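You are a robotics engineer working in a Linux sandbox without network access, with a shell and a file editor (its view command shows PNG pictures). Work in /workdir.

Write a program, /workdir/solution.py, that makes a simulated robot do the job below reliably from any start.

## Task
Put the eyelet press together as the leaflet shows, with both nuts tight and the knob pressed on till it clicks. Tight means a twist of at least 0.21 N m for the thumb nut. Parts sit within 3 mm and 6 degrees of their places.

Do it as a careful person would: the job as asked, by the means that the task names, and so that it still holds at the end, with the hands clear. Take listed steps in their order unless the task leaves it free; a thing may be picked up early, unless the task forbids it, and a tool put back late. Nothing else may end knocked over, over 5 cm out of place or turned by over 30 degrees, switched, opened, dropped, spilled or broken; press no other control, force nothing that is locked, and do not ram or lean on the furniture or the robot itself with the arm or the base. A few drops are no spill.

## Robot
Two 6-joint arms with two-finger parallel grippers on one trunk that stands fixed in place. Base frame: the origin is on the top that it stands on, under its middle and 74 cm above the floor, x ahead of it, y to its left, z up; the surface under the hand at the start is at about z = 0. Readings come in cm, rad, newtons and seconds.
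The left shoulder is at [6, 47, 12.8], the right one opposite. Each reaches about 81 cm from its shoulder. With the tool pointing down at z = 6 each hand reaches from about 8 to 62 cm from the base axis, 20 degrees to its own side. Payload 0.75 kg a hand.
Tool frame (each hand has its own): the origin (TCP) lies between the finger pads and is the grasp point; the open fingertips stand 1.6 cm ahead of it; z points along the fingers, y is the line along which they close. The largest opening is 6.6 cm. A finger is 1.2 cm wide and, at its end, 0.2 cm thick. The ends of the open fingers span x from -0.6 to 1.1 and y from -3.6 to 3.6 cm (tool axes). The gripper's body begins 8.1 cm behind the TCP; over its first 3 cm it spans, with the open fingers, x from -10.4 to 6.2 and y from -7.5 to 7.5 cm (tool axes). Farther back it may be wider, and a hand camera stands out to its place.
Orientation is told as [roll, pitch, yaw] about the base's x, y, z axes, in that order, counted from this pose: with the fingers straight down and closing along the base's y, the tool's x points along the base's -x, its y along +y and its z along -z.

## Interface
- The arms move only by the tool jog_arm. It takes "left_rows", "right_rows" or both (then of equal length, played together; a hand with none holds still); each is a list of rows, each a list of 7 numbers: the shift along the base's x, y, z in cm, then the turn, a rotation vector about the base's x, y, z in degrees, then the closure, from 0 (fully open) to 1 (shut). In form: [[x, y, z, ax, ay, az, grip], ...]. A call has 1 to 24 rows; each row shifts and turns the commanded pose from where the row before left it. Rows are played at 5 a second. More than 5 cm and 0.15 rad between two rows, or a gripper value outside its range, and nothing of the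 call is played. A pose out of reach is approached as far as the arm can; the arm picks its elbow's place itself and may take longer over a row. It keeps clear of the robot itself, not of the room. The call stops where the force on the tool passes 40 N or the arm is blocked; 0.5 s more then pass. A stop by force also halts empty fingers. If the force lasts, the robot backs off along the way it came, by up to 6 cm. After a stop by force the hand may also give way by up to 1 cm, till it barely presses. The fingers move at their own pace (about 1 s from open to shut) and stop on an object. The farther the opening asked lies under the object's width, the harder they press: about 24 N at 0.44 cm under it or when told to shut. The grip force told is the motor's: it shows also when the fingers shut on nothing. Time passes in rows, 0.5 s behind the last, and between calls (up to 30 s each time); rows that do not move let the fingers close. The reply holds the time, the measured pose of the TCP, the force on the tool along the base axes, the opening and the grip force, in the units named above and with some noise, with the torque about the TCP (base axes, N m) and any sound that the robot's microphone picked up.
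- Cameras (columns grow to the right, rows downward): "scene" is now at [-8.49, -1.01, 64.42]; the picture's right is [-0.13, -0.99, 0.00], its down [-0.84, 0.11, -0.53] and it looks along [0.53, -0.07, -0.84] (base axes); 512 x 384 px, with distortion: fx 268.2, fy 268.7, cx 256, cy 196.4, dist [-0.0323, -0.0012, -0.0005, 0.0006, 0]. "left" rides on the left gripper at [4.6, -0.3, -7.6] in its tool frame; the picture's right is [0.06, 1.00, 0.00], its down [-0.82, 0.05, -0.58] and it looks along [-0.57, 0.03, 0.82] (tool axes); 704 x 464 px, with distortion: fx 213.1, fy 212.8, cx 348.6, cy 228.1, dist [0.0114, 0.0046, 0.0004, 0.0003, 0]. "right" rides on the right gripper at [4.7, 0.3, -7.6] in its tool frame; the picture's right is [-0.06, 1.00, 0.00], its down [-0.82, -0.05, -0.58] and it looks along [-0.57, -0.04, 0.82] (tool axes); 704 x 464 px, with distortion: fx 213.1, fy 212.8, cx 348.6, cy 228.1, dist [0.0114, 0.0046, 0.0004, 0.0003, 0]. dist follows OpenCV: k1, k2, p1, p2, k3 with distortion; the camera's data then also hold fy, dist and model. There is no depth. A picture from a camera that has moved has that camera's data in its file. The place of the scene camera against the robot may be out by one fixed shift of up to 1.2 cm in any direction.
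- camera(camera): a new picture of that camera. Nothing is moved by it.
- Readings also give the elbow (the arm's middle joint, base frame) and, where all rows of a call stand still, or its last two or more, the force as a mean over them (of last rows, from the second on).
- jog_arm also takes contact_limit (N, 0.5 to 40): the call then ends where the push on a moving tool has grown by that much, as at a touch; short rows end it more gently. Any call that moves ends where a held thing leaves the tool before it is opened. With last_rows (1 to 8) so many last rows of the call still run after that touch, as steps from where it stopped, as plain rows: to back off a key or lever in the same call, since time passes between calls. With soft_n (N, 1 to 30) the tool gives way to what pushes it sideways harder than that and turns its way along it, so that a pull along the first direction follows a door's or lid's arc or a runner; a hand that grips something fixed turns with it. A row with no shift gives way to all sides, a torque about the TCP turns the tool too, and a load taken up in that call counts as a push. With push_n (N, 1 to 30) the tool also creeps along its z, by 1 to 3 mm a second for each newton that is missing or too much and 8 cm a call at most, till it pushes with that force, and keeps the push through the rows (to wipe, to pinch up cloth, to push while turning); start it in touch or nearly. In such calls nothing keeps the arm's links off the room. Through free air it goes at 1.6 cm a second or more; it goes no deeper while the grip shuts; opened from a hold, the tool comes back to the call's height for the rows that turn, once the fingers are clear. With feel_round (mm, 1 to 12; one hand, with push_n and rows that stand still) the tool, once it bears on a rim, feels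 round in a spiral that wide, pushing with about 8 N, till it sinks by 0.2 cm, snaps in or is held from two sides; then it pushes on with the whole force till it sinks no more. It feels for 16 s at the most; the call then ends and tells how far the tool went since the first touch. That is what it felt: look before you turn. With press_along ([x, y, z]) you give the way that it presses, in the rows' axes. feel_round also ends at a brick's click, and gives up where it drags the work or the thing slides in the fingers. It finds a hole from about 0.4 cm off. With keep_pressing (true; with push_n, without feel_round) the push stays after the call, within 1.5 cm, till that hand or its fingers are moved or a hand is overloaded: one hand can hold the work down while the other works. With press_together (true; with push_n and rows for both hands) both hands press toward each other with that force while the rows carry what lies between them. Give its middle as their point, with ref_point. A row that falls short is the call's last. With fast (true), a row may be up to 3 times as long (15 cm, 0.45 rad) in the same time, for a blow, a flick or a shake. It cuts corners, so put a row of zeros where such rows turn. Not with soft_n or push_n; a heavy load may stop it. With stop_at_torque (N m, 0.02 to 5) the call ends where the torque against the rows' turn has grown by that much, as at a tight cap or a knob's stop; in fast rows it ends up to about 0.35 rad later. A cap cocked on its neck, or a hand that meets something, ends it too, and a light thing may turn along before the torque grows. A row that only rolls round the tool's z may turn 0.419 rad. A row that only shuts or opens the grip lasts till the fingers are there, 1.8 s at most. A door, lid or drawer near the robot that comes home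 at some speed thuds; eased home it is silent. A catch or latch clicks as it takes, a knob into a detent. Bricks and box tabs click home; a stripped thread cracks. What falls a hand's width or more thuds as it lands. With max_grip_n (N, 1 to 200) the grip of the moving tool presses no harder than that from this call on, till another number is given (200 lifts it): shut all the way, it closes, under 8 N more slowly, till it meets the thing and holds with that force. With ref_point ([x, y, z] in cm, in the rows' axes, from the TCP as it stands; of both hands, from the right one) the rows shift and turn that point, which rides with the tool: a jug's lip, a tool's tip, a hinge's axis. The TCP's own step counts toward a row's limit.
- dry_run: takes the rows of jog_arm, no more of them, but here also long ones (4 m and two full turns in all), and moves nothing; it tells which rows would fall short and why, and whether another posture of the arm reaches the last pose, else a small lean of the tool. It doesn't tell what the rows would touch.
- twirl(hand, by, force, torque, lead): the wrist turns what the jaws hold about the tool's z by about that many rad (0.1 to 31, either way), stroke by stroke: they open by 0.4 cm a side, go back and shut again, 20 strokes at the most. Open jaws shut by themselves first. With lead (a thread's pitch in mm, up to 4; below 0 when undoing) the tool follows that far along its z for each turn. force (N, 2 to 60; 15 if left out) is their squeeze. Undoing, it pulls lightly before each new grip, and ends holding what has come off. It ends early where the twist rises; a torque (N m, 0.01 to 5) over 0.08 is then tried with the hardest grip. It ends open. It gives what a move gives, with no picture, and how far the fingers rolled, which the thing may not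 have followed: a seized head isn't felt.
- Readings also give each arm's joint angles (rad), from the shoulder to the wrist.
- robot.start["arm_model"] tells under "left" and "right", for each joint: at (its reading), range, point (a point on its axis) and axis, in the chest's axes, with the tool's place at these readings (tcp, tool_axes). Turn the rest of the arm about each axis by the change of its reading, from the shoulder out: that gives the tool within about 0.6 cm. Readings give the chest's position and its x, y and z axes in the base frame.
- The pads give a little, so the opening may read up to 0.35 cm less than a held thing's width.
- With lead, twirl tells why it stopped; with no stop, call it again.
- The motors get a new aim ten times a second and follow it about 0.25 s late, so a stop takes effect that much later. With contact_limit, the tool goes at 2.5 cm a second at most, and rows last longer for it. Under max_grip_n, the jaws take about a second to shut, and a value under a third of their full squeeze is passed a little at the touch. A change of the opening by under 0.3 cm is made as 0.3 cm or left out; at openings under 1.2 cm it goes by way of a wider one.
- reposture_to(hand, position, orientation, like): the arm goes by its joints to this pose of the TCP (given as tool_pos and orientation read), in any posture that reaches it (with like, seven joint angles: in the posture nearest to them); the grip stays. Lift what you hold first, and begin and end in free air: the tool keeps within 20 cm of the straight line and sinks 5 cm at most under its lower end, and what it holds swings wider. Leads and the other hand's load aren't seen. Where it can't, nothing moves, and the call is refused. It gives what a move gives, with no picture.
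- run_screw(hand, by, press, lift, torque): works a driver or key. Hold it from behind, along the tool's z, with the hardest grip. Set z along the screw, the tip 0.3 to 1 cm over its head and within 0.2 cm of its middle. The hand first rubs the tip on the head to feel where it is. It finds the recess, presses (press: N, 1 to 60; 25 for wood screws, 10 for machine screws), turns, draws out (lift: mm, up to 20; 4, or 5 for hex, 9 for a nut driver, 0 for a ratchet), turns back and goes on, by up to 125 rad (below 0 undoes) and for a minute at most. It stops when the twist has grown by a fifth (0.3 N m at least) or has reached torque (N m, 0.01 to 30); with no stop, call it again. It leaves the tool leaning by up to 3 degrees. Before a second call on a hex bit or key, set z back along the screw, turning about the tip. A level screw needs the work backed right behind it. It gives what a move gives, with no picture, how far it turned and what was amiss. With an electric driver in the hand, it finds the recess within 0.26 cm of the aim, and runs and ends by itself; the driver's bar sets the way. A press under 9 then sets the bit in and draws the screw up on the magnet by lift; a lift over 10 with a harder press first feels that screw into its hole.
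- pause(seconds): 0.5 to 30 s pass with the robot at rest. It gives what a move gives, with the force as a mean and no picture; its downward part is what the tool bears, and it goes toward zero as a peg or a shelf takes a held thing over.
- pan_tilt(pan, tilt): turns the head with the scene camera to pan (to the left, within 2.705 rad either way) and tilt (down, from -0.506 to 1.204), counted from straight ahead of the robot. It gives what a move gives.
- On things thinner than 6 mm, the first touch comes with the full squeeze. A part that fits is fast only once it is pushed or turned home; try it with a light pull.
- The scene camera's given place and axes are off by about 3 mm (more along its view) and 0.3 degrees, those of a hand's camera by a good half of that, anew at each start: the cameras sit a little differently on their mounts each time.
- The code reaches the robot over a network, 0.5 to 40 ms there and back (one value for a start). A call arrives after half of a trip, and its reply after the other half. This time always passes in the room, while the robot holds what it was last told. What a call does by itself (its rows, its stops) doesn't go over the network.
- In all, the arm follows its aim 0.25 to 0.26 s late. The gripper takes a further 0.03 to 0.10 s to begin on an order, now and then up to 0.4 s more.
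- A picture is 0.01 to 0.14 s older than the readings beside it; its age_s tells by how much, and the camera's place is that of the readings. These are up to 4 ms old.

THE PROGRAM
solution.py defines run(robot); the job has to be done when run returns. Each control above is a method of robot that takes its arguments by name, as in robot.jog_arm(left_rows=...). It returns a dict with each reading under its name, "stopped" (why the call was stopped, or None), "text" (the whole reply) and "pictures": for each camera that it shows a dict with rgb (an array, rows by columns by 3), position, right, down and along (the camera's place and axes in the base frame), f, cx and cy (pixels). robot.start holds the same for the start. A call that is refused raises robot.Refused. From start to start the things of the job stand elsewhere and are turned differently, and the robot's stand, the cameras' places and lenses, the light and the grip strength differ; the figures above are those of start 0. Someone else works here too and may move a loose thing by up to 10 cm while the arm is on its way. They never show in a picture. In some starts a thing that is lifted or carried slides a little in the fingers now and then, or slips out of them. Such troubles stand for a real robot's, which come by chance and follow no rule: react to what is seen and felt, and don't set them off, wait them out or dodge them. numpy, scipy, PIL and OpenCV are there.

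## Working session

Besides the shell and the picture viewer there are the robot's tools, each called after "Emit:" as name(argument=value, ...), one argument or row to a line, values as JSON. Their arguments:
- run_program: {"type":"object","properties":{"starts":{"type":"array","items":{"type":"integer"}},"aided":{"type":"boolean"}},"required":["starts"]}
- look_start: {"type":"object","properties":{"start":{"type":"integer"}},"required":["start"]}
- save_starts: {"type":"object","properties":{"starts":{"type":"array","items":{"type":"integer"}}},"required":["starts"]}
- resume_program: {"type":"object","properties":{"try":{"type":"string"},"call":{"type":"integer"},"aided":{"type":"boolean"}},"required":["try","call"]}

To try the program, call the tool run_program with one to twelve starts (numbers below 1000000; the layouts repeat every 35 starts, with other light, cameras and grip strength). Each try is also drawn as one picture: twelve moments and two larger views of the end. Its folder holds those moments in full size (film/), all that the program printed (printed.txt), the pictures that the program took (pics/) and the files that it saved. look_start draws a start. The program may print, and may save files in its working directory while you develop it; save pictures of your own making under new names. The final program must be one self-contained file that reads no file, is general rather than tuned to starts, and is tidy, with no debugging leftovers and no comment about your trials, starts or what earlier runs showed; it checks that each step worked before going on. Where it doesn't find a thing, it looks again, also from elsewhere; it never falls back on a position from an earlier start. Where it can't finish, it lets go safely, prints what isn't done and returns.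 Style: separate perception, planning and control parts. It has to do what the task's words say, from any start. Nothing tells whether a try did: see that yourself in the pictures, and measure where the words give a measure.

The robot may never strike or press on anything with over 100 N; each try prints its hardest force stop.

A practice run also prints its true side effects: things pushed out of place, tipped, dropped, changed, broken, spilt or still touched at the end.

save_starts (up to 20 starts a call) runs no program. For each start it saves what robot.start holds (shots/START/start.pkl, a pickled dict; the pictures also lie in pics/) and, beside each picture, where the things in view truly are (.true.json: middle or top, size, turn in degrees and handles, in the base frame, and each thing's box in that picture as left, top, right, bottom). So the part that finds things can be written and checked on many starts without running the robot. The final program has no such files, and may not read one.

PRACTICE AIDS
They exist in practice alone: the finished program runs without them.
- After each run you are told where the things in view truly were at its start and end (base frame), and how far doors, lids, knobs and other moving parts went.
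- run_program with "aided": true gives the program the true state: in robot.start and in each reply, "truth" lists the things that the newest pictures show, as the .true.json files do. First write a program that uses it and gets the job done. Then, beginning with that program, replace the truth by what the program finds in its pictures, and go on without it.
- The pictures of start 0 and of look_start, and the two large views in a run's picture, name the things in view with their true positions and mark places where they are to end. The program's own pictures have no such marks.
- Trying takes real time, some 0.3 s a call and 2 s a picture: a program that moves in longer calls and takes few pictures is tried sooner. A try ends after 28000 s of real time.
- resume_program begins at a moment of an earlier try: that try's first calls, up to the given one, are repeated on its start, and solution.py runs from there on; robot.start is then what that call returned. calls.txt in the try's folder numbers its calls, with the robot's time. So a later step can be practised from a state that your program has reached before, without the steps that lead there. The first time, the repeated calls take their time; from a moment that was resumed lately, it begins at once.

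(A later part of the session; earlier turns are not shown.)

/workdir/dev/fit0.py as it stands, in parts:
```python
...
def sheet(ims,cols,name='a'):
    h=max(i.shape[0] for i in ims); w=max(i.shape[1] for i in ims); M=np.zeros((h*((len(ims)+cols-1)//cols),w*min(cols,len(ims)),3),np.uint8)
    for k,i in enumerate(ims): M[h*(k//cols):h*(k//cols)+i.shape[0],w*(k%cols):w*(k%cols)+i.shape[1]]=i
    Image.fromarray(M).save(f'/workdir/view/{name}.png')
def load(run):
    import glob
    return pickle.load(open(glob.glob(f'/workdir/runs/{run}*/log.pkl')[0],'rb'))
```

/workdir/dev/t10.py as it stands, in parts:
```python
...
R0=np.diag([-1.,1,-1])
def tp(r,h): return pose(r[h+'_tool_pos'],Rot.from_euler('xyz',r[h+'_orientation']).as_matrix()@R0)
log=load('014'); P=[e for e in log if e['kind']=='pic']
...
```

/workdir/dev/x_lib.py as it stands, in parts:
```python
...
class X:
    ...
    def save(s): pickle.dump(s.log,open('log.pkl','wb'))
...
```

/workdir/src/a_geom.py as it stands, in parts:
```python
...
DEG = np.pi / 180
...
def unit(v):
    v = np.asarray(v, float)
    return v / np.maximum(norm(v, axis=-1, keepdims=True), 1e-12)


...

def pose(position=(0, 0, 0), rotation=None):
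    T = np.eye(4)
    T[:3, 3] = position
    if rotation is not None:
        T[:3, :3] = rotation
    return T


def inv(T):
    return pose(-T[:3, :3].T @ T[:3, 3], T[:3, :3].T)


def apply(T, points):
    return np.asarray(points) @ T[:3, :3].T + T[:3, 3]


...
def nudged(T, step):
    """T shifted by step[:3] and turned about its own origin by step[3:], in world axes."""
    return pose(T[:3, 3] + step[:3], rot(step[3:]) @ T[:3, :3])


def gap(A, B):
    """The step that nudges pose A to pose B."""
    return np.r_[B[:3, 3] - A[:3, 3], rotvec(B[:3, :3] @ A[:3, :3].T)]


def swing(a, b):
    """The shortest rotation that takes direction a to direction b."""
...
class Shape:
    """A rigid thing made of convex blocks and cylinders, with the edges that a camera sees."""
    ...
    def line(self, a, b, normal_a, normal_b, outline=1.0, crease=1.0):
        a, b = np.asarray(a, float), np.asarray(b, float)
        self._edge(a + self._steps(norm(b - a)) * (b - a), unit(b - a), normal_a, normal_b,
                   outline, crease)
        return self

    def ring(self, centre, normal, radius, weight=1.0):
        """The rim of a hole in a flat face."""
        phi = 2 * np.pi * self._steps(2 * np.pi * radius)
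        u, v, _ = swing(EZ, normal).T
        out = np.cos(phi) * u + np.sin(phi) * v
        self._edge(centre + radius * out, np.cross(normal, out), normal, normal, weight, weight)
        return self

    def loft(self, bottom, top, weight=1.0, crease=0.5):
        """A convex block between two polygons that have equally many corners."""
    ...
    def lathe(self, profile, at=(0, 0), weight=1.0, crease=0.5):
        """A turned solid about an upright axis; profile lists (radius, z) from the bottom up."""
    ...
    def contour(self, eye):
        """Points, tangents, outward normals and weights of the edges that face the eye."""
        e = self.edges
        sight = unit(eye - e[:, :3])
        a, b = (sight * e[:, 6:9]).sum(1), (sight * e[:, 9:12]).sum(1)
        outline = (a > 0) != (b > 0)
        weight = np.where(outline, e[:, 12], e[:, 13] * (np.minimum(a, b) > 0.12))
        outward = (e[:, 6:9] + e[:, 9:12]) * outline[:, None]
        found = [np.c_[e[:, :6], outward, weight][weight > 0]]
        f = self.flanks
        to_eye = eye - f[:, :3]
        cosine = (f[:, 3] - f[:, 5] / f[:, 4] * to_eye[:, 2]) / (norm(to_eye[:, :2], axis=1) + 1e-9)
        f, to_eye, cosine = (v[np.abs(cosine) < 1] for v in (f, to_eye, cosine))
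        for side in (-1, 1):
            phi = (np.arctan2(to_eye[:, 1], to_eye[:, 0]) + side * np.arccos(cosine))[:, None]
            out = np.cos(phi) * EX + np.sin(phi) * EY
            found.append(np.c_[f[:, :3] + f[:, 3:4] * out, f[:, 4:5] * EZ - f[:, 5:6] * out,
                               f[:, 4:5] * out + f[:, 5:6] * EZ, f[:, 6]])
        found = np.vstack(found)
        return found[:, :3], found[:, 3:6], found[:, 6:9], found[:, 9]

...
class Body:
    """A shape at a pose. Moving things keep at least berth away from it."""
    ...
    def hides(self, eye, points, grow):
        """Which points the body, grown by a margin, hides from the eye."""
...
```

View /workdir/view/a.png

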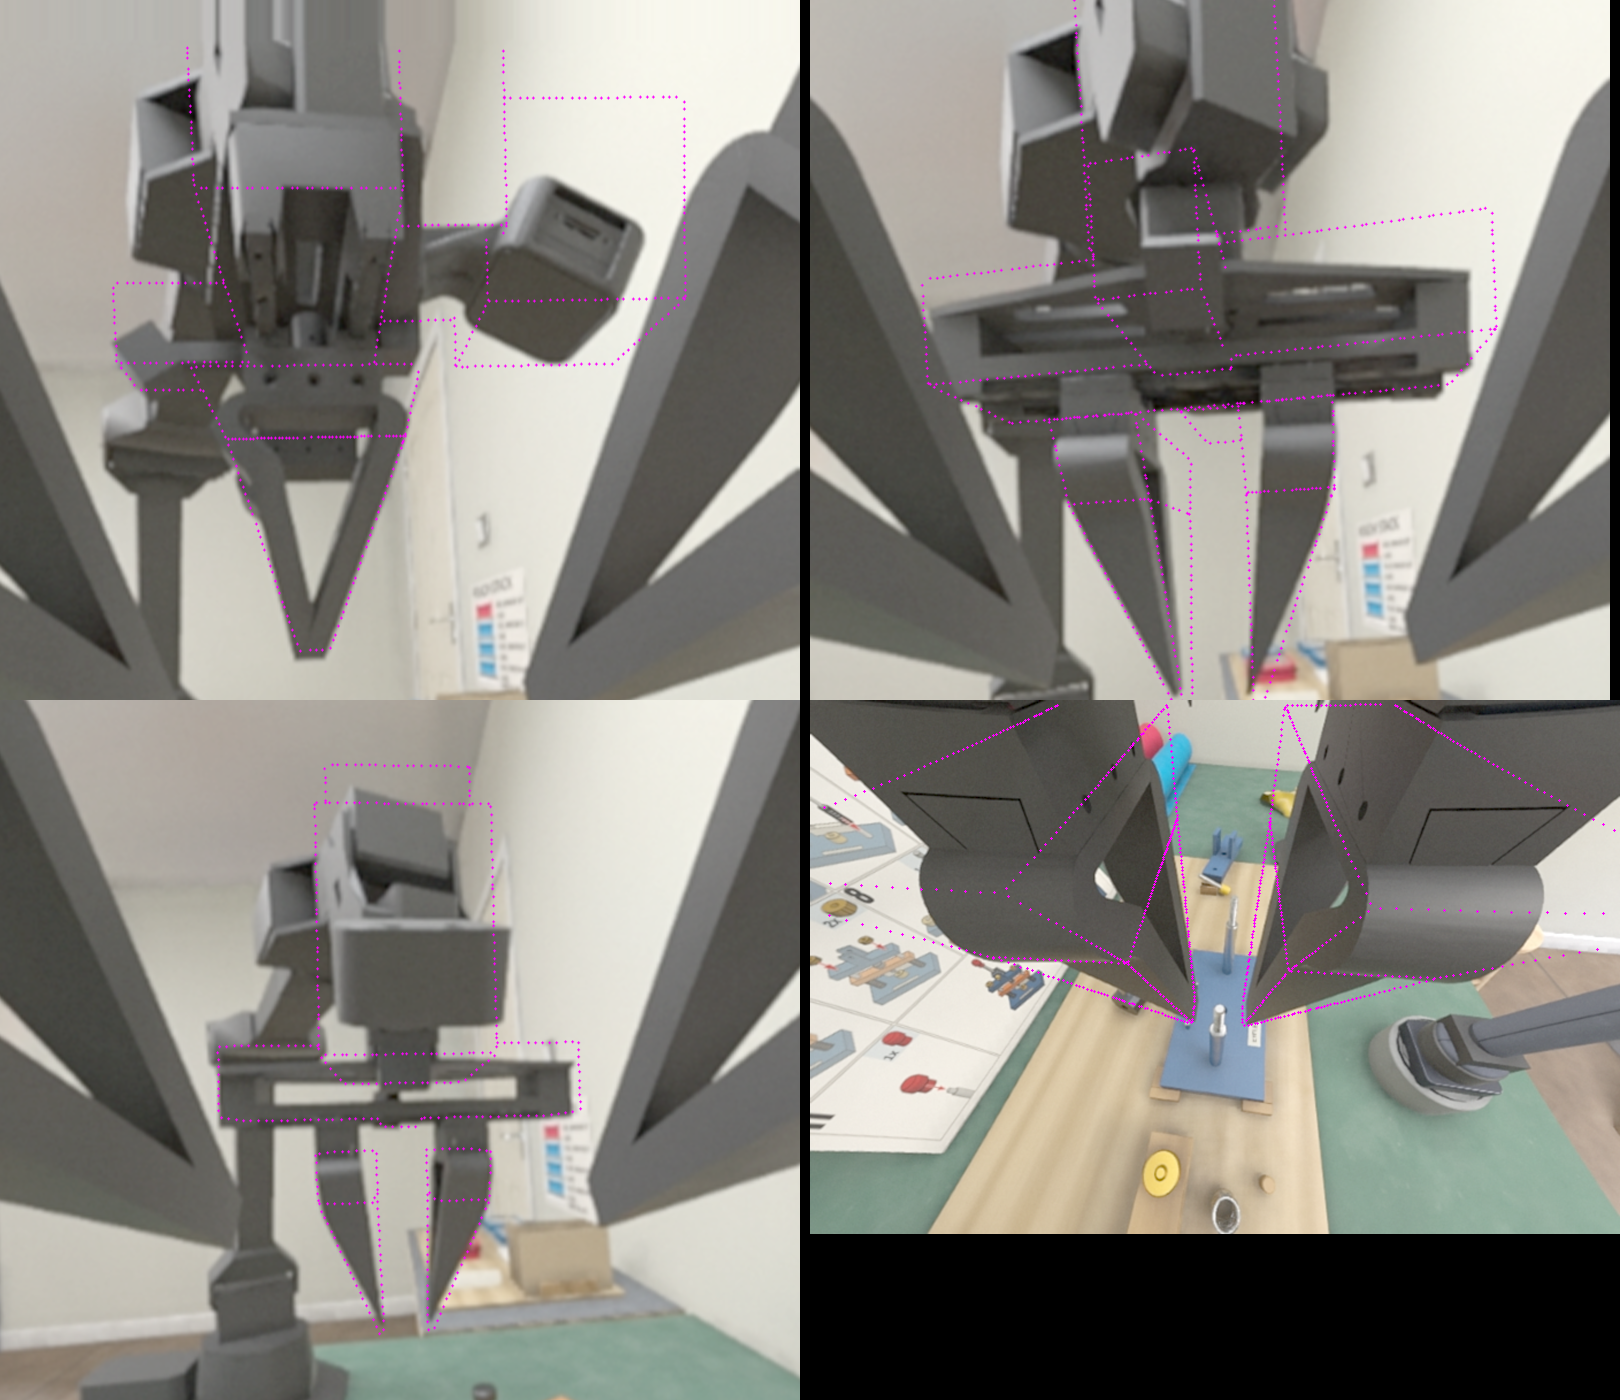

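```bash
cd /workdir && cat > src/b_parts.py <<'E'


# ======================================================================================
# The kit. Each part goes in along its own -z, with its leading end at z = 0.
# ======================================================================================

BOARD_TOP = 0.9
BOARD_X, BOARD_Y = (-11.5, 21.5), (-38, 38)
POSTS = (6.2, -6.2)
BED_TOP, SHOULDER, STUD_TOP = 2.2, 11.2, 14.8
PIVOT = 4.8


def bed_shape():
    shape = Shape(0.1).box((-5.5, 5.5), (-9.5, 9.5), (0, BED_TOP)).ring(BED_TOP * EZ, EZ, 0.65)
    for y in POSTS:
        shape.lathe([(0.7, BED_TOP), (0.7, SHOULDER - 0.06), (0.64, SHOULDER), (0.4, SHOULDER),
                     (0.4, STUD_TOP - 0.1), (0.3, STUD_TOP)], (0, y))
        shape.lathe([(0.3, BED_TOP), (0.3, BED_TOP + 1.3)], (3.8, np.sign(y) * 2.8), weight=0.3)
    label = [(x, y, BED_TOP) for x, y in ((-4.9, -4), (-3.5, -4), (-3.5, 4), (-4.9, 4))]
    for i in range(4):
        shape.line(label[i - 1], label[i], EZ, EZ)
    return shape


def board_shape():
    """The board with its die block, pegs, pin rest and cleats, in the frame of the bed."""
    shape = Shape(0.2).box(BOARD_X, BOARD_Y, (-BOARD_TOP, 0), weight=0.5)
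    shape.box((1.2, 4.8), (13.5, 30.5), (0, 4.0), weight=0.3)
    for y in (16, 22, 28):
        shape.ring(np.array([3, y, 4.0]), EZ, 0.72, weight=0.5)
    for y in (17, 23.5):
        shape.lathe([(0.6, 0), (0.6, 1.5)], (-6.1, y), weight=0)
    shape.box((3.3, 6.8), (-26.9, -25.1), (0, 2.0), weight=0)
    for side in (-1, 1):
        shape.box((-6.6, 6.6), (side * 7.5, side * 10.7), (0, 0.8), weight=0)
    return shape


def leaflet_shape():
    section = [(0, 0), (19.3, 0), (13.6, 26.5)]
    return Shape(0.3).loft(*([(x, y, z) for x, z in section] for y in (-21, 21)), crease=0)


def bar_shape(width, length, height, holes):
    shape = Shape().box((-width / 2, width / 2), (-length / 2, length / 2), (0, height))
    for y, radius in holes:
        shape.ring(y * EY + height * EZ, EZ, radius).ring(y * EY, -EZ, radius)
    return shape


def head_shape():
    shape = bar_shape(4.2, 16.4, 1.8, [(-6.2, 0.45), (0, 0.65), (6.2, 0.45)])
    for side in (-1, 1):
        shape.box((side * 1.3, side * 2.1), (-1.6, 1.6), (1.8, 6.2))
        shape.ring(side * 2.1 * EX + PIVOT * EZ, side * EX, 0.45)
        shape.ring(side * 1.3 * EX + PIVOT * EZ, -side * EX, 0.45)
    return shape


def lever_shape():
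    half = [(1.1, 0), (1.69, 0.48), (2.0, 1.5), (1.69, 2.68), (1.1, 3.1)]
    section = half + [(-y, z) for y, z in reversed(half)]
    shape = Shape().loft(*([(x, y, z) for y, z in section] for x in (-1.24, 1.24)))
    shape.lathe([(0.65, 3.1), (0.65, 7.92), (0.57, 8.0), (0.4, 8.0), (0.4, 9.1), (0.3, 9.2)])
    for side in (-1, 1):
        shape.ring(side * 1.24 * EX + 1.5 * EZ, side * EX, 0.47)
    return shape


def turned_shape(profile, top_hole=0.0, bottom_hole=0.0):
    shape = Shape(0.06).lathe(profile)
    if top_hole:
        shape.ring(profile[-1][1] * EZ, EZ, top_hole)
    if bottom_hole:
        shape.ring(np.zeros(3), -EZ, bottom_hole)
    return shape


def tipped(degrees, about=EY):
    return rot(about * degrees * DEG)


def turns(count, either_way_up=False):
    """The rotations about its middle that leave a part as it was."""
    spins = [rot(EZ * 2 * np.pi * i / count) for i in range(count)]
    return spins + [spin @ tipped(180) for spin in spins if either_way_up]


@dataclass(eq=False)
class Kind:
    name: str
    shape: Shape
    colours: tuple
    turns: list     # its symmetries
    rests: list     # the ways in which it can lie on a flat surface, upright first
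    holds: list     # where the pads may take it: height on its axis, closing direction, width

    @property
    def is_round(self):
        return len(self.turns) > 4

    @cached_property
    def symmetries(self):
        return [pose(self.shape.middle - R @ self.shape.middle, R) for R in self.turns]


UPRIGHT, LYING, INVERTED = tipped(0), tipped(90), tipped(180)

EDGE_GUIDE = Kind(
    "edge guide", bar_shape(1.4, 8.4, 1.8, [(-2.8, 0.35), (2.8, 0.35)]), ("cream",),
    turns(2, True), [UPRIGHT, LYING, tipped(90, EX)], [(0.9, EX, 1.4), (0.9, EZ, 1.8)])
BOTTOM_DIE = Kind(
    "bottom die",
    turned_shape([(0.5, 0), (0.6, 0.1), (0.6, 1.4), (1.4, 1.4), (1.4, 2.9), (1.3, 3.0),
                  (0.5, 3.0), (0.3, 3.4)]),
    ("brass",), turns(24), [UPRIGHT, LYING, tipped(31), tipped(158)], [(2.2, EY, 2.8)])
SPRING = Kind(
    "return spring", turned_shape([(1.0, 0), (1.12, 0.1), (1.12, 4.5), (1.0, 4.6)], 0.88, 0.88),
    ("grey",), turns(24, True), [UPRIGHT, LYING], [(3.3, EY, 2.3)])
RAM = Kind(
    "ram bar", bar_shape(3.2, 16.4, 1.6, [(-6.2, 0.75), (0, 0.65), (6.2, 0.75)]), ("orange",),
    turns(2, True), [UPRIGHT, LYING, tipped(90, EX)], [(0.8, EX, 3.2), (0.8, EZ, 1.6)])
TOP_DIE = Kind(
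    "top die", turned_shape([(0.5, 0), (0.6, 0.1), (0.6, 3.6), (1.2, 3.6), (1.2, 4.5), (1.1, 4.6)]),
    ("grey",), turns(24), [UPRIGHT, tipped(80), INVERTED], [(4.1, EY, 2.4)])
HEAD = Kind(
    "press head", head_shape(), ("blue",), turns(2), [UPRIGHT, LYING, INVERTED, tipped(146, EX)],
    [(4.0, EX, 4.2)])
NUT = Kind(
    "thumb nut", turned_shape([(0.85, 0), (0.85, 0.4), (1.4, 0.4), (1.4, 1.5)], 0.43, 0.43),
    ("brass",), turns(24), [UPRIGHT, tipped(20), tipped(45), LYING, INVERTED], [(0.95, EY, 2.8)])
PLUNGER = Kind(
    "plunger",
    turned_shape([(0.5, 0), (0.6, 0.1), (0.6, 3.85), (1.05, 3.85), (1.05, 4.9), (0.95, 5.0)]),
    ("grey",), turns(24), [UPRIGHT, tipped(83), INVERTED], [(4.4, EY, 2.1)])
LEVER = Kind(
    "cam lever", lever_shape(), ("grey",), turns(2), [UPRIGHT, LYING, tipped(103, EX)],
    [(5.6, rot(EZ * a * DEG) @ EX, 1.3) for a in range(0, 180, 30)])
PIN = Kind(
    "pivot pin",
    turned_shape([(0.3, 0), (0.4, 0.1), (0.4, 4.8), (0.8, 4.8), (0.8, 6.42), (0.72, 6.5)]),
    ("brass", "grey"), turns(24), [tipped(117), tipped(88)], [(5.65, EY, 1.6)])
KNOB = Kind(
    "lever knob",
    turned_shape([(1.1, 0), (1.1, 1.3), (1.5, 1.8), (1.5, 3.0), (1.15, 3.6)], bottom_hole=0.43),
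    ("red",), turns(24), [UPRIGHT, LYING, INVERTED], [(2.4, EY, 3.0)])


class Part(Body):
    """One part of the kit. Its pose is None while its place is not known."""

    def __init__(self, kind, at=None):
        super().__init__(kind.shape, at, berth=0.35)
        self.kind = kind

    def nearest_twin(self, at, target):
        """The pose that looks like at and is turned most nearly like target."""
        twin = max((at @ S for S in self.kind.symmetries),
                   key=lambda T: np.trace(T[:3, :3].T @ target[:3, :3]))
        if self.kind.is_round:
            twin[:3, :3] = swing(target[:3, 2], twin[:3, 2]) @ target[:3, :3]
        return twin
E
cat > src/c_robot.py <<'E'


# ======================================================================================
# The robot: kinematics and bulk of an arm.
# ======================================================================================

FULL_OPENING = 6.6
FINGERTIP = 1.6
POINTING_DOWN = np.diag([-1.0, 1.0, -1.0])


@lru_cache(maxsize=None)
def finger_shape(side):
    def section(x0, x1, inner, thickness, z):
        y0, y1 = side * inner, side * (inner + thickness)
        return [(x0, y0, z), (x1, y0, z), (x1, y1, z), (x0, y1, z)]

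    tip, root = section(-0.2, 0.805, 0.014, 0.17, 1.617), section(-2.2, 1.936, 0.566, 2.057, -4)
    knuckle, slide = section(-2.8, 3.2, 0.7, 2.1, -5.6), section(-2.8, 2.8, 0.7, 2.1, -8.1)
    return (Shape(0.1).loft(tip, root, crease=0).loft(root, knuckle, weight=0)
            .loft(knuckle, slide, weight=0))


def fingers_at(tool, opening):
    return [Body(finger_shape(side), tool @ pose(side * opening / 2 * EY), 1.2) for side in (-1, 1)]


GRIPPER = (Shape(0.8).box((-2.3, 2.1), (-7.5, 7.5), (-11, -8.1))
           .box((2, 6.2), (-0.9, 0.9), (-9.8, -7.6)).box((-10.6, -6), (-2.2, 2.2), (-13.7, -9))
           .box((-6, -3), (-1.5, 1.5), (-12.5, -10.3)).box((-3.6, 2.4), (-2.8, 2.8), (-22, -11)))
FOREARM = Shape(0.8).box((-2, 32), (-3.5, 3.5), (-3, 3)).box((-4, 4), (-5.5, 5.5), (-3, 3))
UPPER_ARM = Shape(0.8).box((-2.5, 2.5), (-3, 3), (0, 33)).box((-3, 3), (-5.5, 5.5), (-5, 6))
ARM_BASE = (Shape(0.8).lathe([(10.5, 0), (10.5, 1.2), (7, 1.2), (7, 8)])
            .box((-20, -6), (-6, 6), (0, 5)))
MAST = Body(Shape(0.8).lathe([(6, 0), (6, 8), (3.5, 8), (3.5, 50)]), pose(), 1.5)
TABLE = Body(Shape(50).box((-15, 75), (-90, 90), (-3, 0)), pose())


class Linkage:
    """The six joints of one arm, in the posture with the elbow up and the wrist bent down."""

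    UPPER, BEND, FORE, HAND = 30.585, 0.196, 30.0, 20.0
    LOWEST = np.array([-3.0, -1.7, 0.5, -2.9, 0.2, -2.95])
    HIGHEST = np.array([3.0, 1.17, 2.95, 2.9, 2.14, 2.95])
    FLANGE = rot(EY * np.pi / 2)

    def __init__(self, side):
        self.shoulder = np.array([6, 47 * side, 12.79])

    def frames(self, q):
        """The poses of upper arm, forearm and tool."""
        waist = rot(EZ * q[0])
        upper = pose(self.shoulder, waist @ rot(EY * q[1]))
        elbow = apply(upper, self.UPPER * np.array([math.sin(self.BEND), 0, math.cos(self.BEND)]))
        fore = pose(elbow, waist @ rot(EY * (q[1] + q[2] - np.pi / 2)))
        hand = fore[:3, :3] @ rot(EX * q[3]) @ rot(EY * q[4]) @ rot(EX * q[5])
        tcp = apply(fore, self.FORE * EX) + self.HAND * hand[:, 0]
        return upper, fore, pose(tcp, hand @ self.FLANGE)

    def tool(self, q):
        return self.frames(q)[2]

    def joints(self, tool):
        """The joint angles for a tool pose; the elbow is straight where it is out of reach."""
        x, y, z = tool[:3, 3] - self.HAND * tool[:3, 2] - self.shoulder
        waist, out = math.atan2(y, x), math.hypot(x, y)
        a, b = self.UPPER, self.FORE
        c = min(max(math.hypot(out, z), 1.0), a + b - 1e-6)
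        lift = math.atan2(out, z) - math.acos((a * a + c * c - b * b) / (2 * a * c)) - self.BEND
        elbow = np.pi - math.acos((a * a + b * b - c * c) / (2 * a * b)) + self.BEND
        fore = rot(EZ * waist) @ rot(EY * (lift + elbow - np.pi / 2))
        m = fore.T @ tool[:3, :3] @ self.FLANGE.T
        return np.array([waist, lift, elbow, math.atan2(m[1, 0], -m[2, 0]),
                         math.atan2(math.hypot(m[1, 0], m[2, 0]), m[0, 0]),
                         math.atan2(m[0, 1], m[0, 2])])

    def jacobian(self, q):
        here = self.tool(q)
        return np.array([gap(here, self.tool(q + 1e-3 * e)) / 1e-3 for e in np.eye(6)]).T

    def strain(self, tool):
        """How awkward a tool pose is: near zero when easy, infinite when out of range."""
        q = self.joints(tool)
        room = np.minimum(q - self.LOWEST, self.HIGHEST - q)
        if room.min() < 0:
            return np.inf
        return 3 * ((1 - room / 0.5).clip(0) ** 2).sum() + 0.3 * q[3] ** 2 + 0.06 * q[5] ** 2

    def bodies(self, tool, opening):
        """Both fingers, the gripper, the forearm, the upper arm and the base."""
        upper, fore, _ = self.frames(self.joints(tool))
        return fingers_at(tool, opening) + [
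            Body(GRIPPER, tool, 1.5), Body(FOREARM, fore, 1.5), Body(UPPER_ARM, upper, 1.0),
            Body(ARM_BASE, pose(self.shoulder * [1, 1, 0]), 0.3)]
E
cat > src/d_vision.py <<'E'


# ======================================================================================
# Perception, first half: fitting known shapes to the edges in pictures.
# ======================================================================================

def spread(shift, turn):
    """The covariance of a pose, from its standard deviations in cm and degrees."""
    return np.diag(np.r_[np.broadcast_to(shift, 3), np.broadcast_to(turn, 3) * DEG] ** 2)


def camera_pose(picture):
    u, _, v = np.linalg.svd(np.c_[picture["right"], picture["down"], picture["along"]])
    return pose(picture["position"], u @ v)


class View:
    """One picture. Its camera sits at mount on a carrier, whose pose can be refined."""

    DIRECTIONS = 8

    def __init__(self, picture, carrier, mount, blinds):
        self.pose, self.mount = carrier, mount
        self.blinds = blinds    # the parts of the robot that may be in the way
        self.focal = np.array([picture["f"], picture.get("fy", picture["f"])])
        self.centre = np.array([picture["cx"], picture["cy"]]) - 0.5
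        self.dist = np.asarray(picture.get("dist", np.zeros(5)), float)
        self.rgb = np.asarray(picture["rgb"])
        self.size = np.array(self.rgb.shape[1::-1])

    @property
    def camera(self):
        return self.pose @ self.mount

    @property
    def eye(self):
        return self.camera[:3, 3]

    @cached_property
    def image(self):
        return cv2.GaussianBlur(self.rgb.astype(np.float32), (0, 0), 0.6)

    @cached_property
    def edge_distance(self):
        """For each direction of edge, every pixel's distance from one, in quarter pixels."""
        soft = cv2.GaussianBlur(np.sqrt(self.image + 10) * 16, (0, 0), 0.6)
        dx, dy = (cv2.Sobel(soft, -1, *order) for order in ((1, 0), (0, 1)))
        edges = cv2.Canny((8 * dx).astype(np.int16), (8 * dy).astype(np.int16), 110, 220,
                          L2gradient=True) > 0
        doubled = np.arctan2(2 * (dx * dy)[edges].sum(1), (dx * dx - dy * dy)[edges].sum(1))
        maps = []
        for i in range(self.DIRECTIONS):
            free = np.ones(edges.shape, np.uint8)
            free[edges] = np.cos(doubled - 2 * np.pi * i / self.DIRECTIONS) < 0.55
            maps.append(cv2.distanceTransform(free, cv2.DIST_L2, 3))
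        return (4 * np.array(maps)).clip(0, 255).astype(np.uint8)

    def project(self, points):
        """Pixels of world points; far outside the picture for points behind the camera."""
        local = apply(inv(self.camera), points)
        flat = local[..., :2] / np.maximum(local[..., 2:], 1e-3)
        r2 = np.minimum((flat ** 2).sum(-1, keepdims=True), 6)
        k1, k2, p1, p2, _ = self.dist
        skew = 2 * flat.clip(-3, 3) @ [[p2], [p1]]
        return (flat * (1 + k1 * r2 + k2 * r2 ** 2 + skew) + r2 * [p2, p1]) * self.focal + self.centre

    def slopes(self, points):
        """How each point's pixel changes as the point moves: n x 2 x 3."""
        camera = self.camera
        local = apply(inv(camera), points)[:, :, None]
        axes = camera[:3, :3].T
        return self.focal[:, None] * (axes[:2] - local[:, :2] / local[:, 2:] * axes[2]) / local[:, 2:]

    def on_level(self, pixel, z):
        """The point at height z that a pixel shows."""
        bent = (np.asarray(pixel, float) - self.centre) / self.focal
        flat = cv2.undistortPoints(bent.reshape(1, 1, 2), np.eye(3), self.dist).ravel()
        ray = self.camera[:3, :3] @ np.r_[flat, 1]
        return self.eye + ray * (z - self.eye[2]) / min(ray[2], -1e-3)

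    def shows(self, points, scenery):
        """Which points lie in the picture with nothing known in front of them."""
        pixels, eye = self.project(points), self.eye
        seen = ((pixels > 3) & (pixels < self.size - 4)).all(1)
        for bodies, grow in ((self.blinds[:2], 0.08), (self.blinds[2:], 0.5), (scenery, -0.02)):
            for body in bodies:
                if seen.any():
                    seen[seen] = ~body.hides(eye, points[seen], grow)
        return seen

    def find_edges(self, pixels, normals, reach):
        """The offset of the likeliest edge along each normal, and how distinct it is (0 to 1)."""
        steps = np.arange(-reach - 1, reach + 1.01, 0.5)
        at = (pixels[:, None] + normals[:, None] * steps[:, None]).astype(np.float32)
        profile = cv2.remap(self.image, at[..., 0], at[..., 1], cv2.INTER_CUBIC,
                            borderMode=cv2.BORDER_REPLICATE)
        contrast = norm(profile[:, 2:] - profile[:, :-2], axis=2)
        before, here, after = contrast[:, :-2], contrast[:, 1:-1], contrast[:, 2:]
        steps = steps[2:-2]
        merit = ((here > before) & (here >= after)) * np.sqrt(here) * np.exp(-(steps / reach) ** 2)
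        best = np.arange(len(pixels)), merit.argmax(1)
        bend = np.minimum(before[best] - 2 * here[best] + after[best], -1e-6)
        offset = steps[best[1]] + (0.25 * (before[best] - after[best]) / bend).clip(-0.5, 0.5)
        return offset, ((here[best] - 3) / 12).clip(0, 1) * (merit[best] > 0)


class Outline:
    """The edges of some bodies that one view shows, kept in the frame of the first body."""

    def __init__(self, view, bodies, scenery, step=3.0):
        self.view, self.anchor = view, bodies[0]
        found = []
        for body in bodies:
            points, tangents, outward, weights = body.shape.contour(body.local(view.eye))
            R = body.pose[:3, :3]
            found.append(np.c_[apply(body.pose, points), body.shape.spacing * tangents @ R.T,
                               outward @ R.T, weights])
        found = np.vstack(found)
        length = norm(view.project(found[:, :3] + found[:, 3:6]) - view.project(found[:, :3]), axis=1)
        found = found[np.diff(np.floor(np.cumsum(np.minimum(length / step, 1))), prepend=0) > 0]
        others = [body for body in scenery if body not in bodies]
        found = found[view.shows(found[:, :3], [*bodies, *others])]
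        R = self.anchor.pose[:3, :3]
        self.points, self.tangents = self.anchor.local(found[:, :3]), found[:, 3:6] @ R
        self.outward, self.weights = found[:, 6:9] @ R, found[:, 9]

    def __len__(self):
        return len(self.points)

    def in_picture(self, pivot=np.zeros(3)):
        """Pixels, normals, and the pixels' motion (n x 2 x 6) as the bodies move about a pivot."""
        points = apply(self.anchor.pose, self.points)
        slopes = self.view.slopes(points)
        along = np.einsum("nij,nj->ni", slopes, self.tangents @ self.anchor.pose[:3, :3].T)
        motion = np.concatenate([slopes, np.cross((points - pivot)[:, None], slopes)], axis=2)
        return self.view.project(points), unit(along[:, ::-1] * [1, -1]), motion

    def support(self):
        """The weight of the edges that the picture bears out, and that of all of them."""
        offset, distinct = self.view.find_edges(*self.in_picture()[:2], 2.0)
        return np.array([self.weights @ (distinct * np.exp(-offset ** 2 / 2)), self.weights.sum()])


class Alignment:
    """Moves one thing, a view or a body, till the bodies' edges lie on those in the pictures."""

    def __init__(self, mover, views, bodies, scenery, covariance, step=3.0):
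        self.mover, self.start, self.covariance = mover, mover.pose, covariance
        self.views, self.bodies, self.scenery, self.step = views, bodies, scenery, step
        self.sign = -1 if isinstance(mover, View) else 1
        self.information = np.zeros((6, 6))
        self.outlines = self._trace()

    def _trace(self):
        outlines = (Outline(view, self.bodies, self.scenery, self.step) for view in self.views)
        return [outline for outline in outlines if len(outline) > 3]

    def search(self, tries=600):
        """A wide search among random poses that narrows round the better ones."""
        if not self.outlines:
            return self
        root = np.linalg.cholesky(self.covariance)
        stride = 1 + sum(map(len, self.outlines)) // 220
        groups = []
        for outline in self.outlines:
            pixels, normals, motion = (v[::stride] for v in outline.in_picture(self.start[:3, 3]))
            direction = np.arctan2(normals[:, 1], normals[:, 0]) / np.pi * View.DIRECTIONS
            groups.append((outline.view, pixels, np.rint(direction).astype(int) % View.DIRECTIONS,
                           self.sign * motion @ root, outline.weights[::stride]))
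        total = sum(group[4].sum() for group in groups) + 5
        stiffness = sum(np.einsum("n,nij,nik->jk", g[4], g[3], g[3]) for g in groups) / total

        def merit(steps, blur):
            nearness = 1 / (1 + (np.arange(256, dtype=np.float32) / 4 / blur) ** 2)
            value = -0.003 * (steps ** 2).sum(1)
            for view, pixels, direction, motion, weights in groups:
                at = (pixels[:, :, None] + 0.5 + motion @ steps.T).astype(int)
                x, y = (at[:, i].clip(0, view.size[i] - 1) for i in range(2))
                value += weights @ nearness[view.edge_distance[direction[:, None], y, x]] / total
            return value

        random = np.random.default_rng(0)
        pool = np.zeros((1, 6))
        for stride_px, blur, kept in ((1e3, 4, 60), (5, 3, 40), (3, 2, 25), (2, 1.5, 12), (1, 1, 1)):
            mutation = np.linalg.cholesky(np.linalg.inv(np.eye(6) + stiffness / stride_px ** 2))
            offspring = random.choice(pool, tries) + random.normal(size=(tries, 6)) @ mutation.T
            pool = np.vstack([pool, offspring])
            pool = pool[np.argsort(-merit(pool, blur))[:kept]]
        self.mover.pose = nudged(self.start, root @ pool[0])
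        self.outlines = self._trace()
        return self

    def refine(self, reaches=(3, 2, 1.5)):
        """Robust least squares on edges found to a fraction of a pixel."""
        prior = np.linalg.inv(self.covariance)
        for reach in reaches if self.outlines else ():
            rows = []
            for outline in self.outlines:
                pixels, normals, motion = outline.in_picture(self.mover.pose[:3, 3])
                offset, distinct = outline.view.find_edges(pixels, normals, reach)
                rows.append(np.c_[self.sign * np.einsum("ni,nij->nj", normals, motion), offset,
                                  distinct * outline.weights])
            rows = np.vstack(rows)
            J, offset, step = rows[:, :6], rows[:, 6], np.zeros(6)
            pull = prior @ gap(self.mover.pose, self.start)
            for _ in range(4):
                weights = rows[:, 7] / (1 + ((offset - J @ step) / (0.5 * reach)) ** 2) ** 2
                self.information = J.T @ (J * weights[:, None])
                step = np.linalg.solve(self.information + prior, J.T @ (weights * offset) + pull)
            self.mover.pose = nudged(self.mover.pose, step)
        return self

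    @property
    def agreement(self):
        """The share of the edges that the pictures bear out."""
        borne, total = sum((outline.support() for outline in self.outlines), np.array([0, 3.0]))
        return borne / total
E
cat > dev/lib.py <<'E'
import glob,pickle,json,time,sys,os
for _f in sorted(glob.glob('/workdir/src/[a-y]_*.py')): exec(compile(open(_f).read(),_f,'exec'))
from PIL import Image
from scipy.spatial.transform import Rotation as Rot
np.set_printoptions(precision=2,suppress=True,linewidth=200)
def tp(r,h): return pose(r[h+'_tool_pos'],Rot.from_euler('xyz',r[h+'_orientation']).as_matrix()@POINTING_DOWN)
def draw(view,bodies,scenery=(),sc=2,crop=None,at=None,flip=True):
    im=cv2.resize(view.rgb,None,fx=sc,fy=sc,interpolation=cv2.INTER_CUBIC)
    for k,b in enumerate(bodies):
        o=Outline(view,[b],list(bodies)+list(scenery),max(1.5,6/sc))
        if not len(o): continue
        for p in (o.in_picture()[0]+0.5)*sc-0.5: cv2.circle(im,(int(round(p[0])),int(round(p[1]))),1 if sc>1.6 else 0,(255,0,255) if k==0 else (0,255,0),-1)
    if crop:
        c=view.project(bodies[0].middle if at is None else at)*sc; im=cv2.getRectSubPix(im,crop,(float(c[0]),float(c[1])))
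    return np.ascontiguousarray(im[::-1,::-1]) if flip and view.size[0]==704 else im
def label(im,t):
    im=np.ascontiguousarray(im); cv2.putText(im,t,(3,14),0,.5,(0,0,0),3); cv2.putText(im,t,(3,14),0,.5,(255,255,0),1); return im
def sheet(ims,cols,name='a'):
    h=max(i.shape[0] for i in ims); w=max(i.shape[1] for i in ims); M=np.zeros((h*((len(ims)+cols-1)//cols),w*min(cols,len(ims)),3),np.uint8)
    for k,i in enumerate(ims): M[h*(k//cols):h*(k//cols)+i.shape[0],w*(k%cols):w*(k%cols)+i.shape[1]]=i
    Image.fromarray(M).save(f'/workdir/view/{name}.png')
def load(run): return pickle.load(open(glob.glob(f'/workdir/runs/{run}*/log.pkl')[0],'rb'))
E
cat > dev/t11.py <<'E'
exec(open('/workdir/dev/lib.py').read())
B=pose([24,-3,.9]); bed=Body(bed_shape(),B); board=Body(board_shape(),B); leaf=Body(leaflet_shape(),pose([48,-3+4,0])); L={'left':Linkage(1),'right':Linkage(-1)}
ims=[]
for run in ('007','014'):
  for i,e in enumerate([e for e in load(run) if e['kind']=='pic']):
    h=e['h']; o='left' if h=='right' else 'right'; T=tp(e['r'],h); t0=time.time()
    other=L[o].bodies(tp(e['r'],o),e['r'][o+'_opening'])
    v=View(e['pic'],T,inv(T)@camera_pose(e['pic']),fingers_at(T,e['r'][h+'_opening'])+other); v.edge_distance; t1=time.time()
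    a=Alignment(v,[v],[bed,board],[],spread(.4,2.5),5); t2=time.time(); a.search(); t3=time.time(); a.refine(); g=gap(T,v.pose)
    print(run,i,h[0],e['tag'],g[:3],g[3:]/DEG,round(a.agreement,2),sum(map(len,a.outlines)),np.diff([t0,t1,t2,t3,time.time()])if i==0 else '')
    if run=='014' and i in (0,1,4,11):
        v.blinds=v.blinds[:2]; ims.append(draw(v,[bed,board,leaf,MAST]+other,sc=1.1+.6)[100:,200:1000])
sheet(ims,2)
E
python3 dev/t11.py
```

```text
007 0 l bed [-0.21  0.25 -0.21] [-1.19  1.11  2.86] 0.8 519 [0.11 0.01 0.03 0.01]
007 1 l bed [-0.07  0.31 -0.06] [-0.98  1.93  3.13] 0.93 364 
007 2 l post [-0.13  0.41 -0.31] [-1.64  1.73  3.02] 0.82 453 
007 3 l bed [-0.22  0.2  -0.11] [-0.7   1.05  2.84] 0.88 552 
007 4 l bed [-0.24  0.25 -0.1 ] [-0.72  1.09  3.25] 0.87 564 
007 5 l bd [-0.14  0.53 -0.28] [-1.86  1.47  3.5 ] 0.78 481 
007 6 l sp [-0.18  0.51 -0.28] [-1.45  1.43  3.7 ] 0.81 525 
007 7 l sp [-0.15  0.38 -0.03] [-0.18  1.09  4.04] 0.81 473 
007 8 l sp [0.13 0.44 0.01] [-0.25  3.14  3.77] 0.79 405 
007 9 l eg [-0.28  0.24 -0.02] [-0.71  0.84  3.98] 0.85 364 
007 10 l tdpl [-0.3   0.09  0.05] [-0.92  0.52  4.03] 0.83 270 
007 11 l tdpl [-0.31  0.44 -0.23] [-2.34  0.79  3.43] 0.68 175 
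007 12 l ram [-0.15  0.11 -0.01] [-0.98  0.59  3.94] 0.73 131 
007 13 r hd [-0.02  0.24 -0.04] [ 2.01  0.38 -0.64] 0.72 71 
007 14 r hd [-0.08  0.05 -0.14] [ 1.33  1.92 -0.79] 0.68 95 
007 15 r hd [0.3  0.05 0.09] [ 1.59 -0.84 -1.22] 0.74 305 
007 16 r pin [-0.21  0.12 -0.2 ] [ 1.72  0.59 -0.73] 0.84 134 
007 17 r pin [-0.07  0.08 -0.03] [ 1.61  0.32 -0.99] 0.87 339 
007 18 r nut [-0.36  0.03 -0.23] [ 1.14  1.06 -0.93] 0.9 345 
007 19 r nut [-0.1  -0.29 -0.13] [ 0.71  1.1  -0.85] 0.85 271 
007 20 r kn [-0.78 -0.22  0.14] [ 0.12  1.6  -0.97] 0.7 513 
007 21 r kn [-0.56 -0.14 -0.37] [ 0.33  1.52 -0.54] 0.79 474 
007 22 r cam [-0.01  0.03 -0.12] [1.75 1.08 0.09] 0.91 381 
007 23 r cam [ 0.24 -0.    0.03] [ 1.57  0.44 -0.95] 0.89 369 
007 24 r bed [-0.15  0.06 -0.15] [ 1.2   1.02 -0.23] 0.9 407 
007 25 r bed [-0.26  0.07 -0.2 ] [1.34 1.47 0.4 ] 0.91 406 
014 0 r grip [0.19 0.08 0.24] [ 1.45  0.38 -0.86] 0.76 178 [0.07 0.01 0.02 0.  ]
014 1 l own [-0.06  0.23  0.07] [-0.58  1.2   3.02] 0.88 288 
014 2 r grip [0.21 0.1  0.24] [ 1.48  0.41 -0.88] 0.76 178 
014 3 r grip [ 0.4  -0.16  0.16] [ 1.09  0.32 -1.4 ] 0.73 227 
014 4 l own [-0.27  0.16  0.02] [-0.36  1.16  3.01] 0.88 471 
014 5 r grip [ 0.3  -0.07  0.13] [ 1.21  0.52 -1.14] 0.81 189 
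014 6 l own [-0.23 -0.05  0.06] [-0.35  1.26  3.01] 0.92 279 
014 7 l grab_bd [0.02 0.27 0.06] [-0.72  1.07  3.96] 0.84 377 
014 8 r bd [ 0.51 -0.19  0.12] [ 0.89  0.42 -1.62] 0.81 242 
014 9 l bd [-0.1   0.19  0.05] [-0.64  1.18  3.26] 0.82 328 
014 10 r grab_nut [-0.27 -0.03 -0.2 ] [ 1.03  0.8  -1.2 ] 0.85 162 
014 11 l nut [0.42 0.31 0.03] [-0.46  3.52  2.8 ] 0.88 194 
014 12 r nut [-0.37  0.11 -0.2 ] [1.26 1.43 0.12] 0.71 260 
014 13 l nut [0.42 0.32 0.06] [-0.44  3.54  2.85] 0.86 196 
014 14 r nut [-0.46  0.15 -0.27] [1.31 1.37 0.13] 0.81 502 
014 15 r grab_kn [-0.42 -0.11 -0.27] [ 0.55  1.17 -1.06] 0.72 312 
014 16 l kn [0.44 0.32 0.03] [-0.47  3.51  2.81] 0.88 196 
014 17 r kn [-0.38  0.12 -0.21] [1.24 1.44 0.14] 0.66 265 
014 18 l kn [0.43 0.3  0.06] [-0.43  3.55  2.85] 0.87 198 
014 19 r kn [-0.47  0.13 -0.26] [1.34 1.38 0.13] 0.82 511 
014 20 r grab_pin [-0.05  0.06 -0.21] [ 1.38  0.62 -1.15] 0.8 39 
014 21 l pin [ 0.43  0.3  -0.  ] [-0.52  3.49  2.74] 0.89 197 
014 22 r pin [-0.36  0.11 -0.19] [1.28 1.43 0.13] 0.7 239 
014 23 l pin [0.44 0.32 0.03] [-0.46  3.52  2.82] 0.86 193 
014 24 r pin [-0.47  0.14 -0.27] [1.32 1.37 0.13] 0.8 536 
014 25 r grab_cam [-0.09  0.03 -0.2 ] [ 1.8   1.09 -0.01] 0.89 344 
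014 26 l cam [0.44 0.32 0.03] [-0.49  3.5   2.8 ] 0.87 201 
014 27 r cam [-0.33  0.15 -0.2 ] [1.28 1.47 0.26] 0.73 215 
014 28 l cam [0.44 0.32 0.05] [-0.46  3.51  2.84] 0.86 198 
014 29 r cam [-0.47  0.17 -0.26] [1.29 1.38 0.36] 0.84 450 
```

View /workdir/view/a.png

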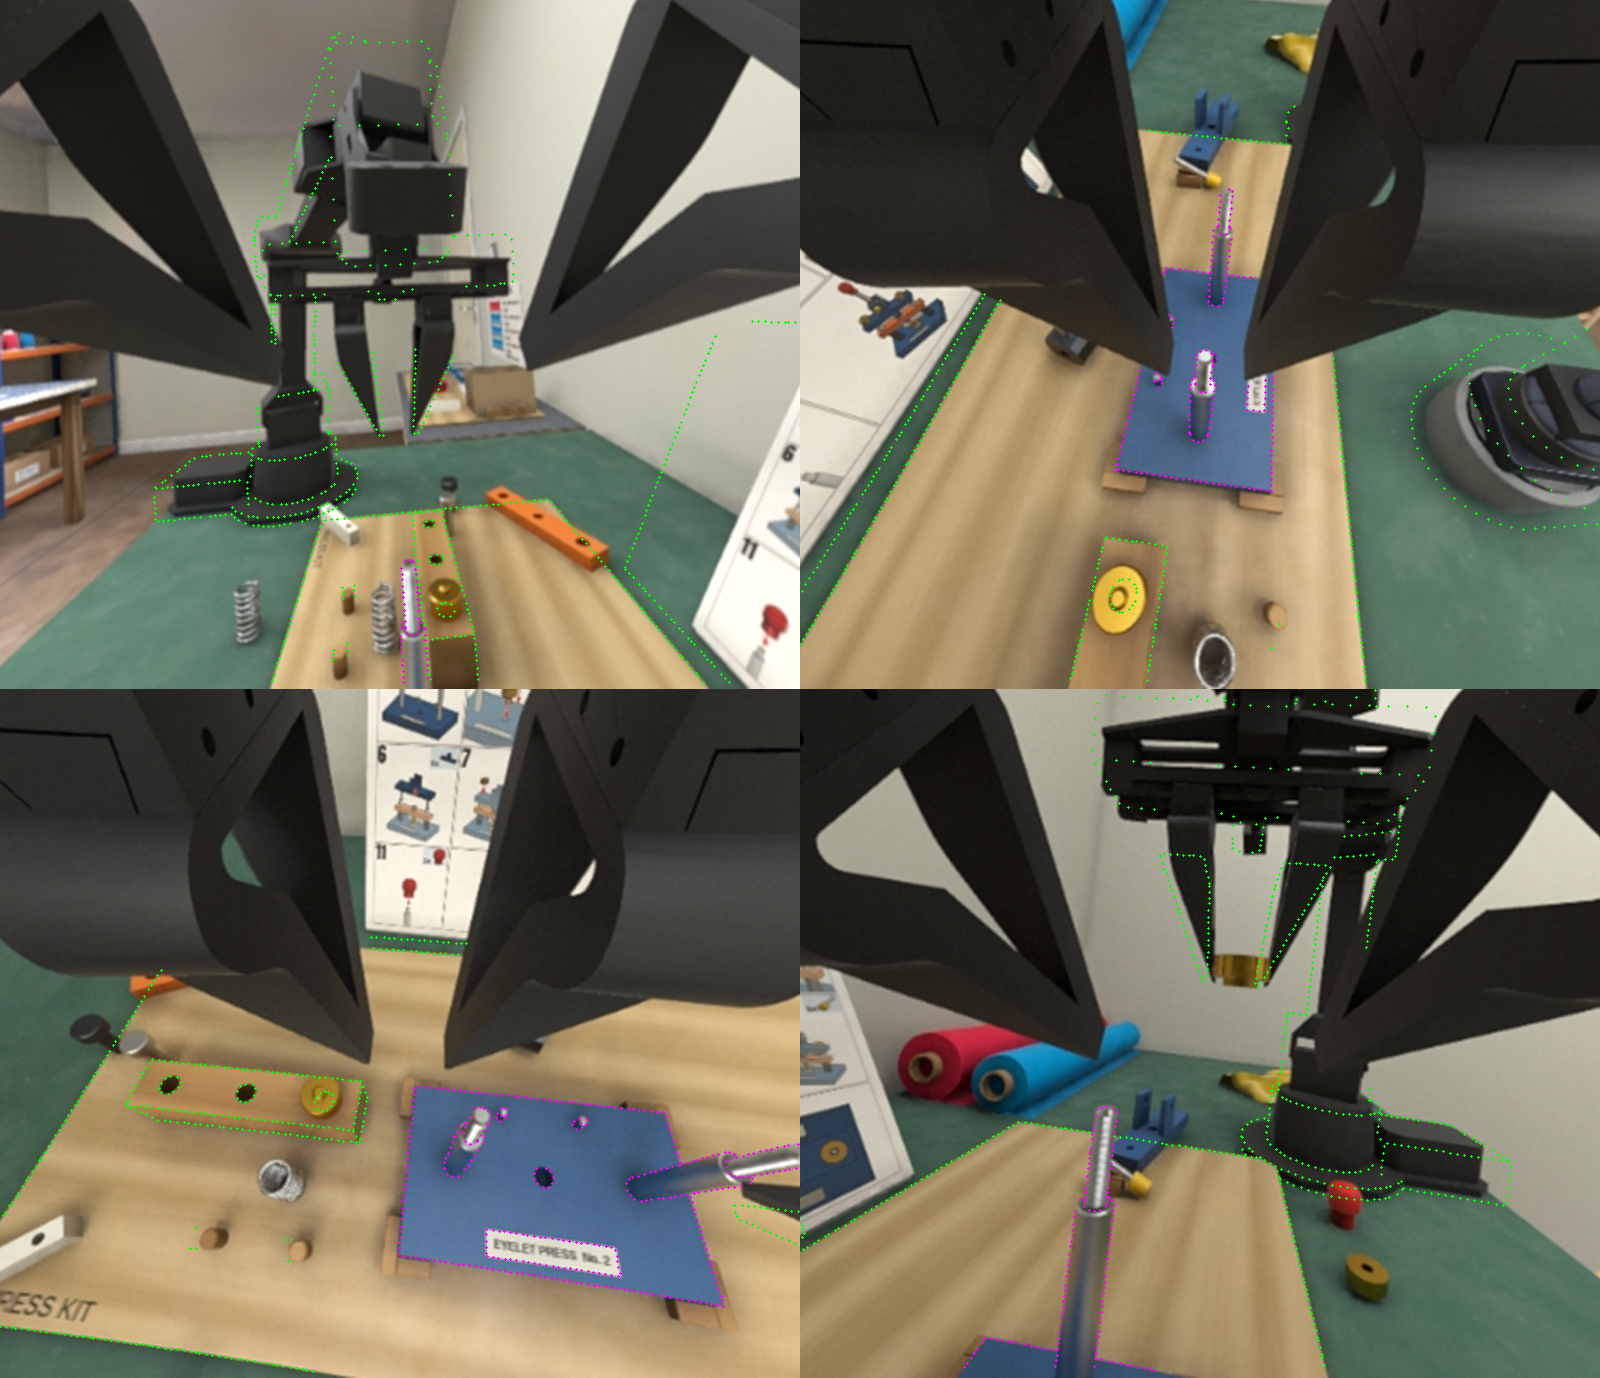

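```bash
cd /workdir && python3 - <<'E'
s=open('src/a_geom.py').read()
s=s.replace("found = [np.c_[e[:, :6], outward, weight][weight > 0]]","found = [np.c_[e[:, :6], outward, weight]]")
s=s.replace("        found = np.vstack(found)\n        return found","        found = np.vstack([rows[rows[:, 9] > 0] for rows in found])\n        return found")
open('src/a_geom.py','w').write(s)
E
sed -i 's/for y in (17, 23.5):/for y in (17, 23):/; s/(0.6, 1.5)\], (-6.1, y)/(0.6, 2.0)], (-6, y)/' src/b_parts.py
cat > dev/t12.py <<'E'
exec(open('/workdir/dev/lib.py').read())
B=pose([24,-3,.9]); bed=Body(bed_shape(),B); board=Body(board_shape(),B); L={'left':Linkage(1),'right':Linkage(-1)}
D={'left':[],'right':[]}; mounts={}
d=pickle.load(open('shots/0/start.pkl','rb'))
for h in L:
    T=tp(d,h); v=View(d['pictures'][h],inv(T)@camera_pose(d['pictures'][h]),np.eye(4),[]); n=v.pose
    a=Alignment(v,[v],fingers_at(np.eye(4),d[h+'_opening']),[],spread(.17,.17)).search().refine(); mounts[h]=v.pose; print(gap(n,v.pose),a.agreement)
for run in ('007','014'):
  for i,e in enumerate([e for e in load(run) if e['kind']=='pic']):
    h=e['h']; T=tp(e['r'],h)
    v=View(e['pic'],T,mounts[h],fingers_at(T,e['r'][h+'_opening']))
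    a=Alignment(v,[v],[bed,board],[],spread(.4,2.5),5).search().refine()
    if sum(map(len,a.outlines))>170: D[h].append((T,gap(T,v.pose)))
for h in D:
  for model in ('const','joint','joint+shift','joint+grav','joint+gain','tool'):
    A=[];y=[]
    for T,g in D[h]:
        q=L[h].joints(T); J=L[h].jacobian(q); R=T[:3,:3]; Rt=np.kron(np.eye(2),R)
        A.append({'const':np.eye(6),'joint':J,'joint+shift':np.c_[J,np.eye(6)[:,:3]],'joint+grav':np.c_[J,J*J[2]/30],'joint+gain':np.c_[J,J*q],'tool':np.c_[J,Rt]}[model]); y.append(g)
    W=np.tile([1,1,1,15,15,15],len(y)); A=np.vstack(A);y=np.concatenate(y); x=np.linalg.lstsq(A*W[:,None],y*W,rcond=1e-5)[0]; r=(y-A@x).reshape(-1,6)
    print(h,model,r.std(0)[:3],r.std(0)[3:]/DEG,x/DEG)
E
python3 dev/t12.py
```

```text
[ 0.12  0.08 -0.08 -0.   -0.   -0.  ] 0.9021894913478514
[-0.01 -0.    0.19 -0.    0.    0.  ] 0.9019511506707841
left const [0.22 0.1  0.14] [0.56 1.08 0.44] [ 1.19  9.16 -1.6  -0.81  2.    3.21]
left joint [0.03 0.02 0.04] [0.05 0.05 0.09] [ 0.51 -0.26  0.39 -1.42 -0.14 -2.78]
left joint+shift [0.02 0.02 0.03] [0.05 0.05 0.08] [ 0.5  -0.05  0.17 -1.43 -0.16 -2.78 -2.39  6.51  1.59]
left joint+grav [0.04 0.02 0.03] [0.05 0.04 0.09] [ 0.5  -0.47  0.66 -1.4  -0.18 -2.8  -0.   -0.13  0.21  0.11 -0.04  0.  ]
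left joint+gain [0.03 0.02 0.03] [0.06 0.03 0.09] [ 0.75 -0.3   0.38 -1.41 -0.23 -2.78  0.21  0.17  0.02  0.08  0.07  0.  ]
left tool [0.03 0.02 0.04] [0.07 0.05 0.07] [ 0.49 -0.26  0.4  -1.44 -0.14 -1.39 -0.6   0.89  0.22 -0.08 -0.04 -1.39]
right const [0.31 0.17 0.14] [0.35 0.57 0.63] [-12.57  -0.41   1.51   1.15   1.03  -0.31]
right joint [0.08 0.13 0.08] [0.11 0.1  0.1 ] [-0.52 -0.45  0.65  1.95 -0.79 -0.82]
right joint+shift [0.05 0.07 0.06] [0.11 0.09 0.1 ] [ -0.55   0.1    0.22   1.88  -0.97  -0.84 -11.77 -15.08   7.18]
right joint+grav [0.07 0.1  0.06] [0.19 0.15 0.18] [-0.52 -0.82  1.09  2.01 -0.82 -0.76  0.   -0.26  0.43 -2.15 -0.94  0.  ]
right joint+gain [0.04 0.07 0.05] [0.14 0.09 0.25] [-1.45 -0.49  0.7   1.93 -0.48 -0.75  0.89  0.22 -0.03 -0.17 -0.2   0.19]
right tool [0.06 0.1  0.08] [0.12 0.11 0.1 ] [-0.48 -0.25  0.53  1.94 -0.88 -0.4   6.71 -0.59 -6.51  0.05  0.02 -0.4 ]
```

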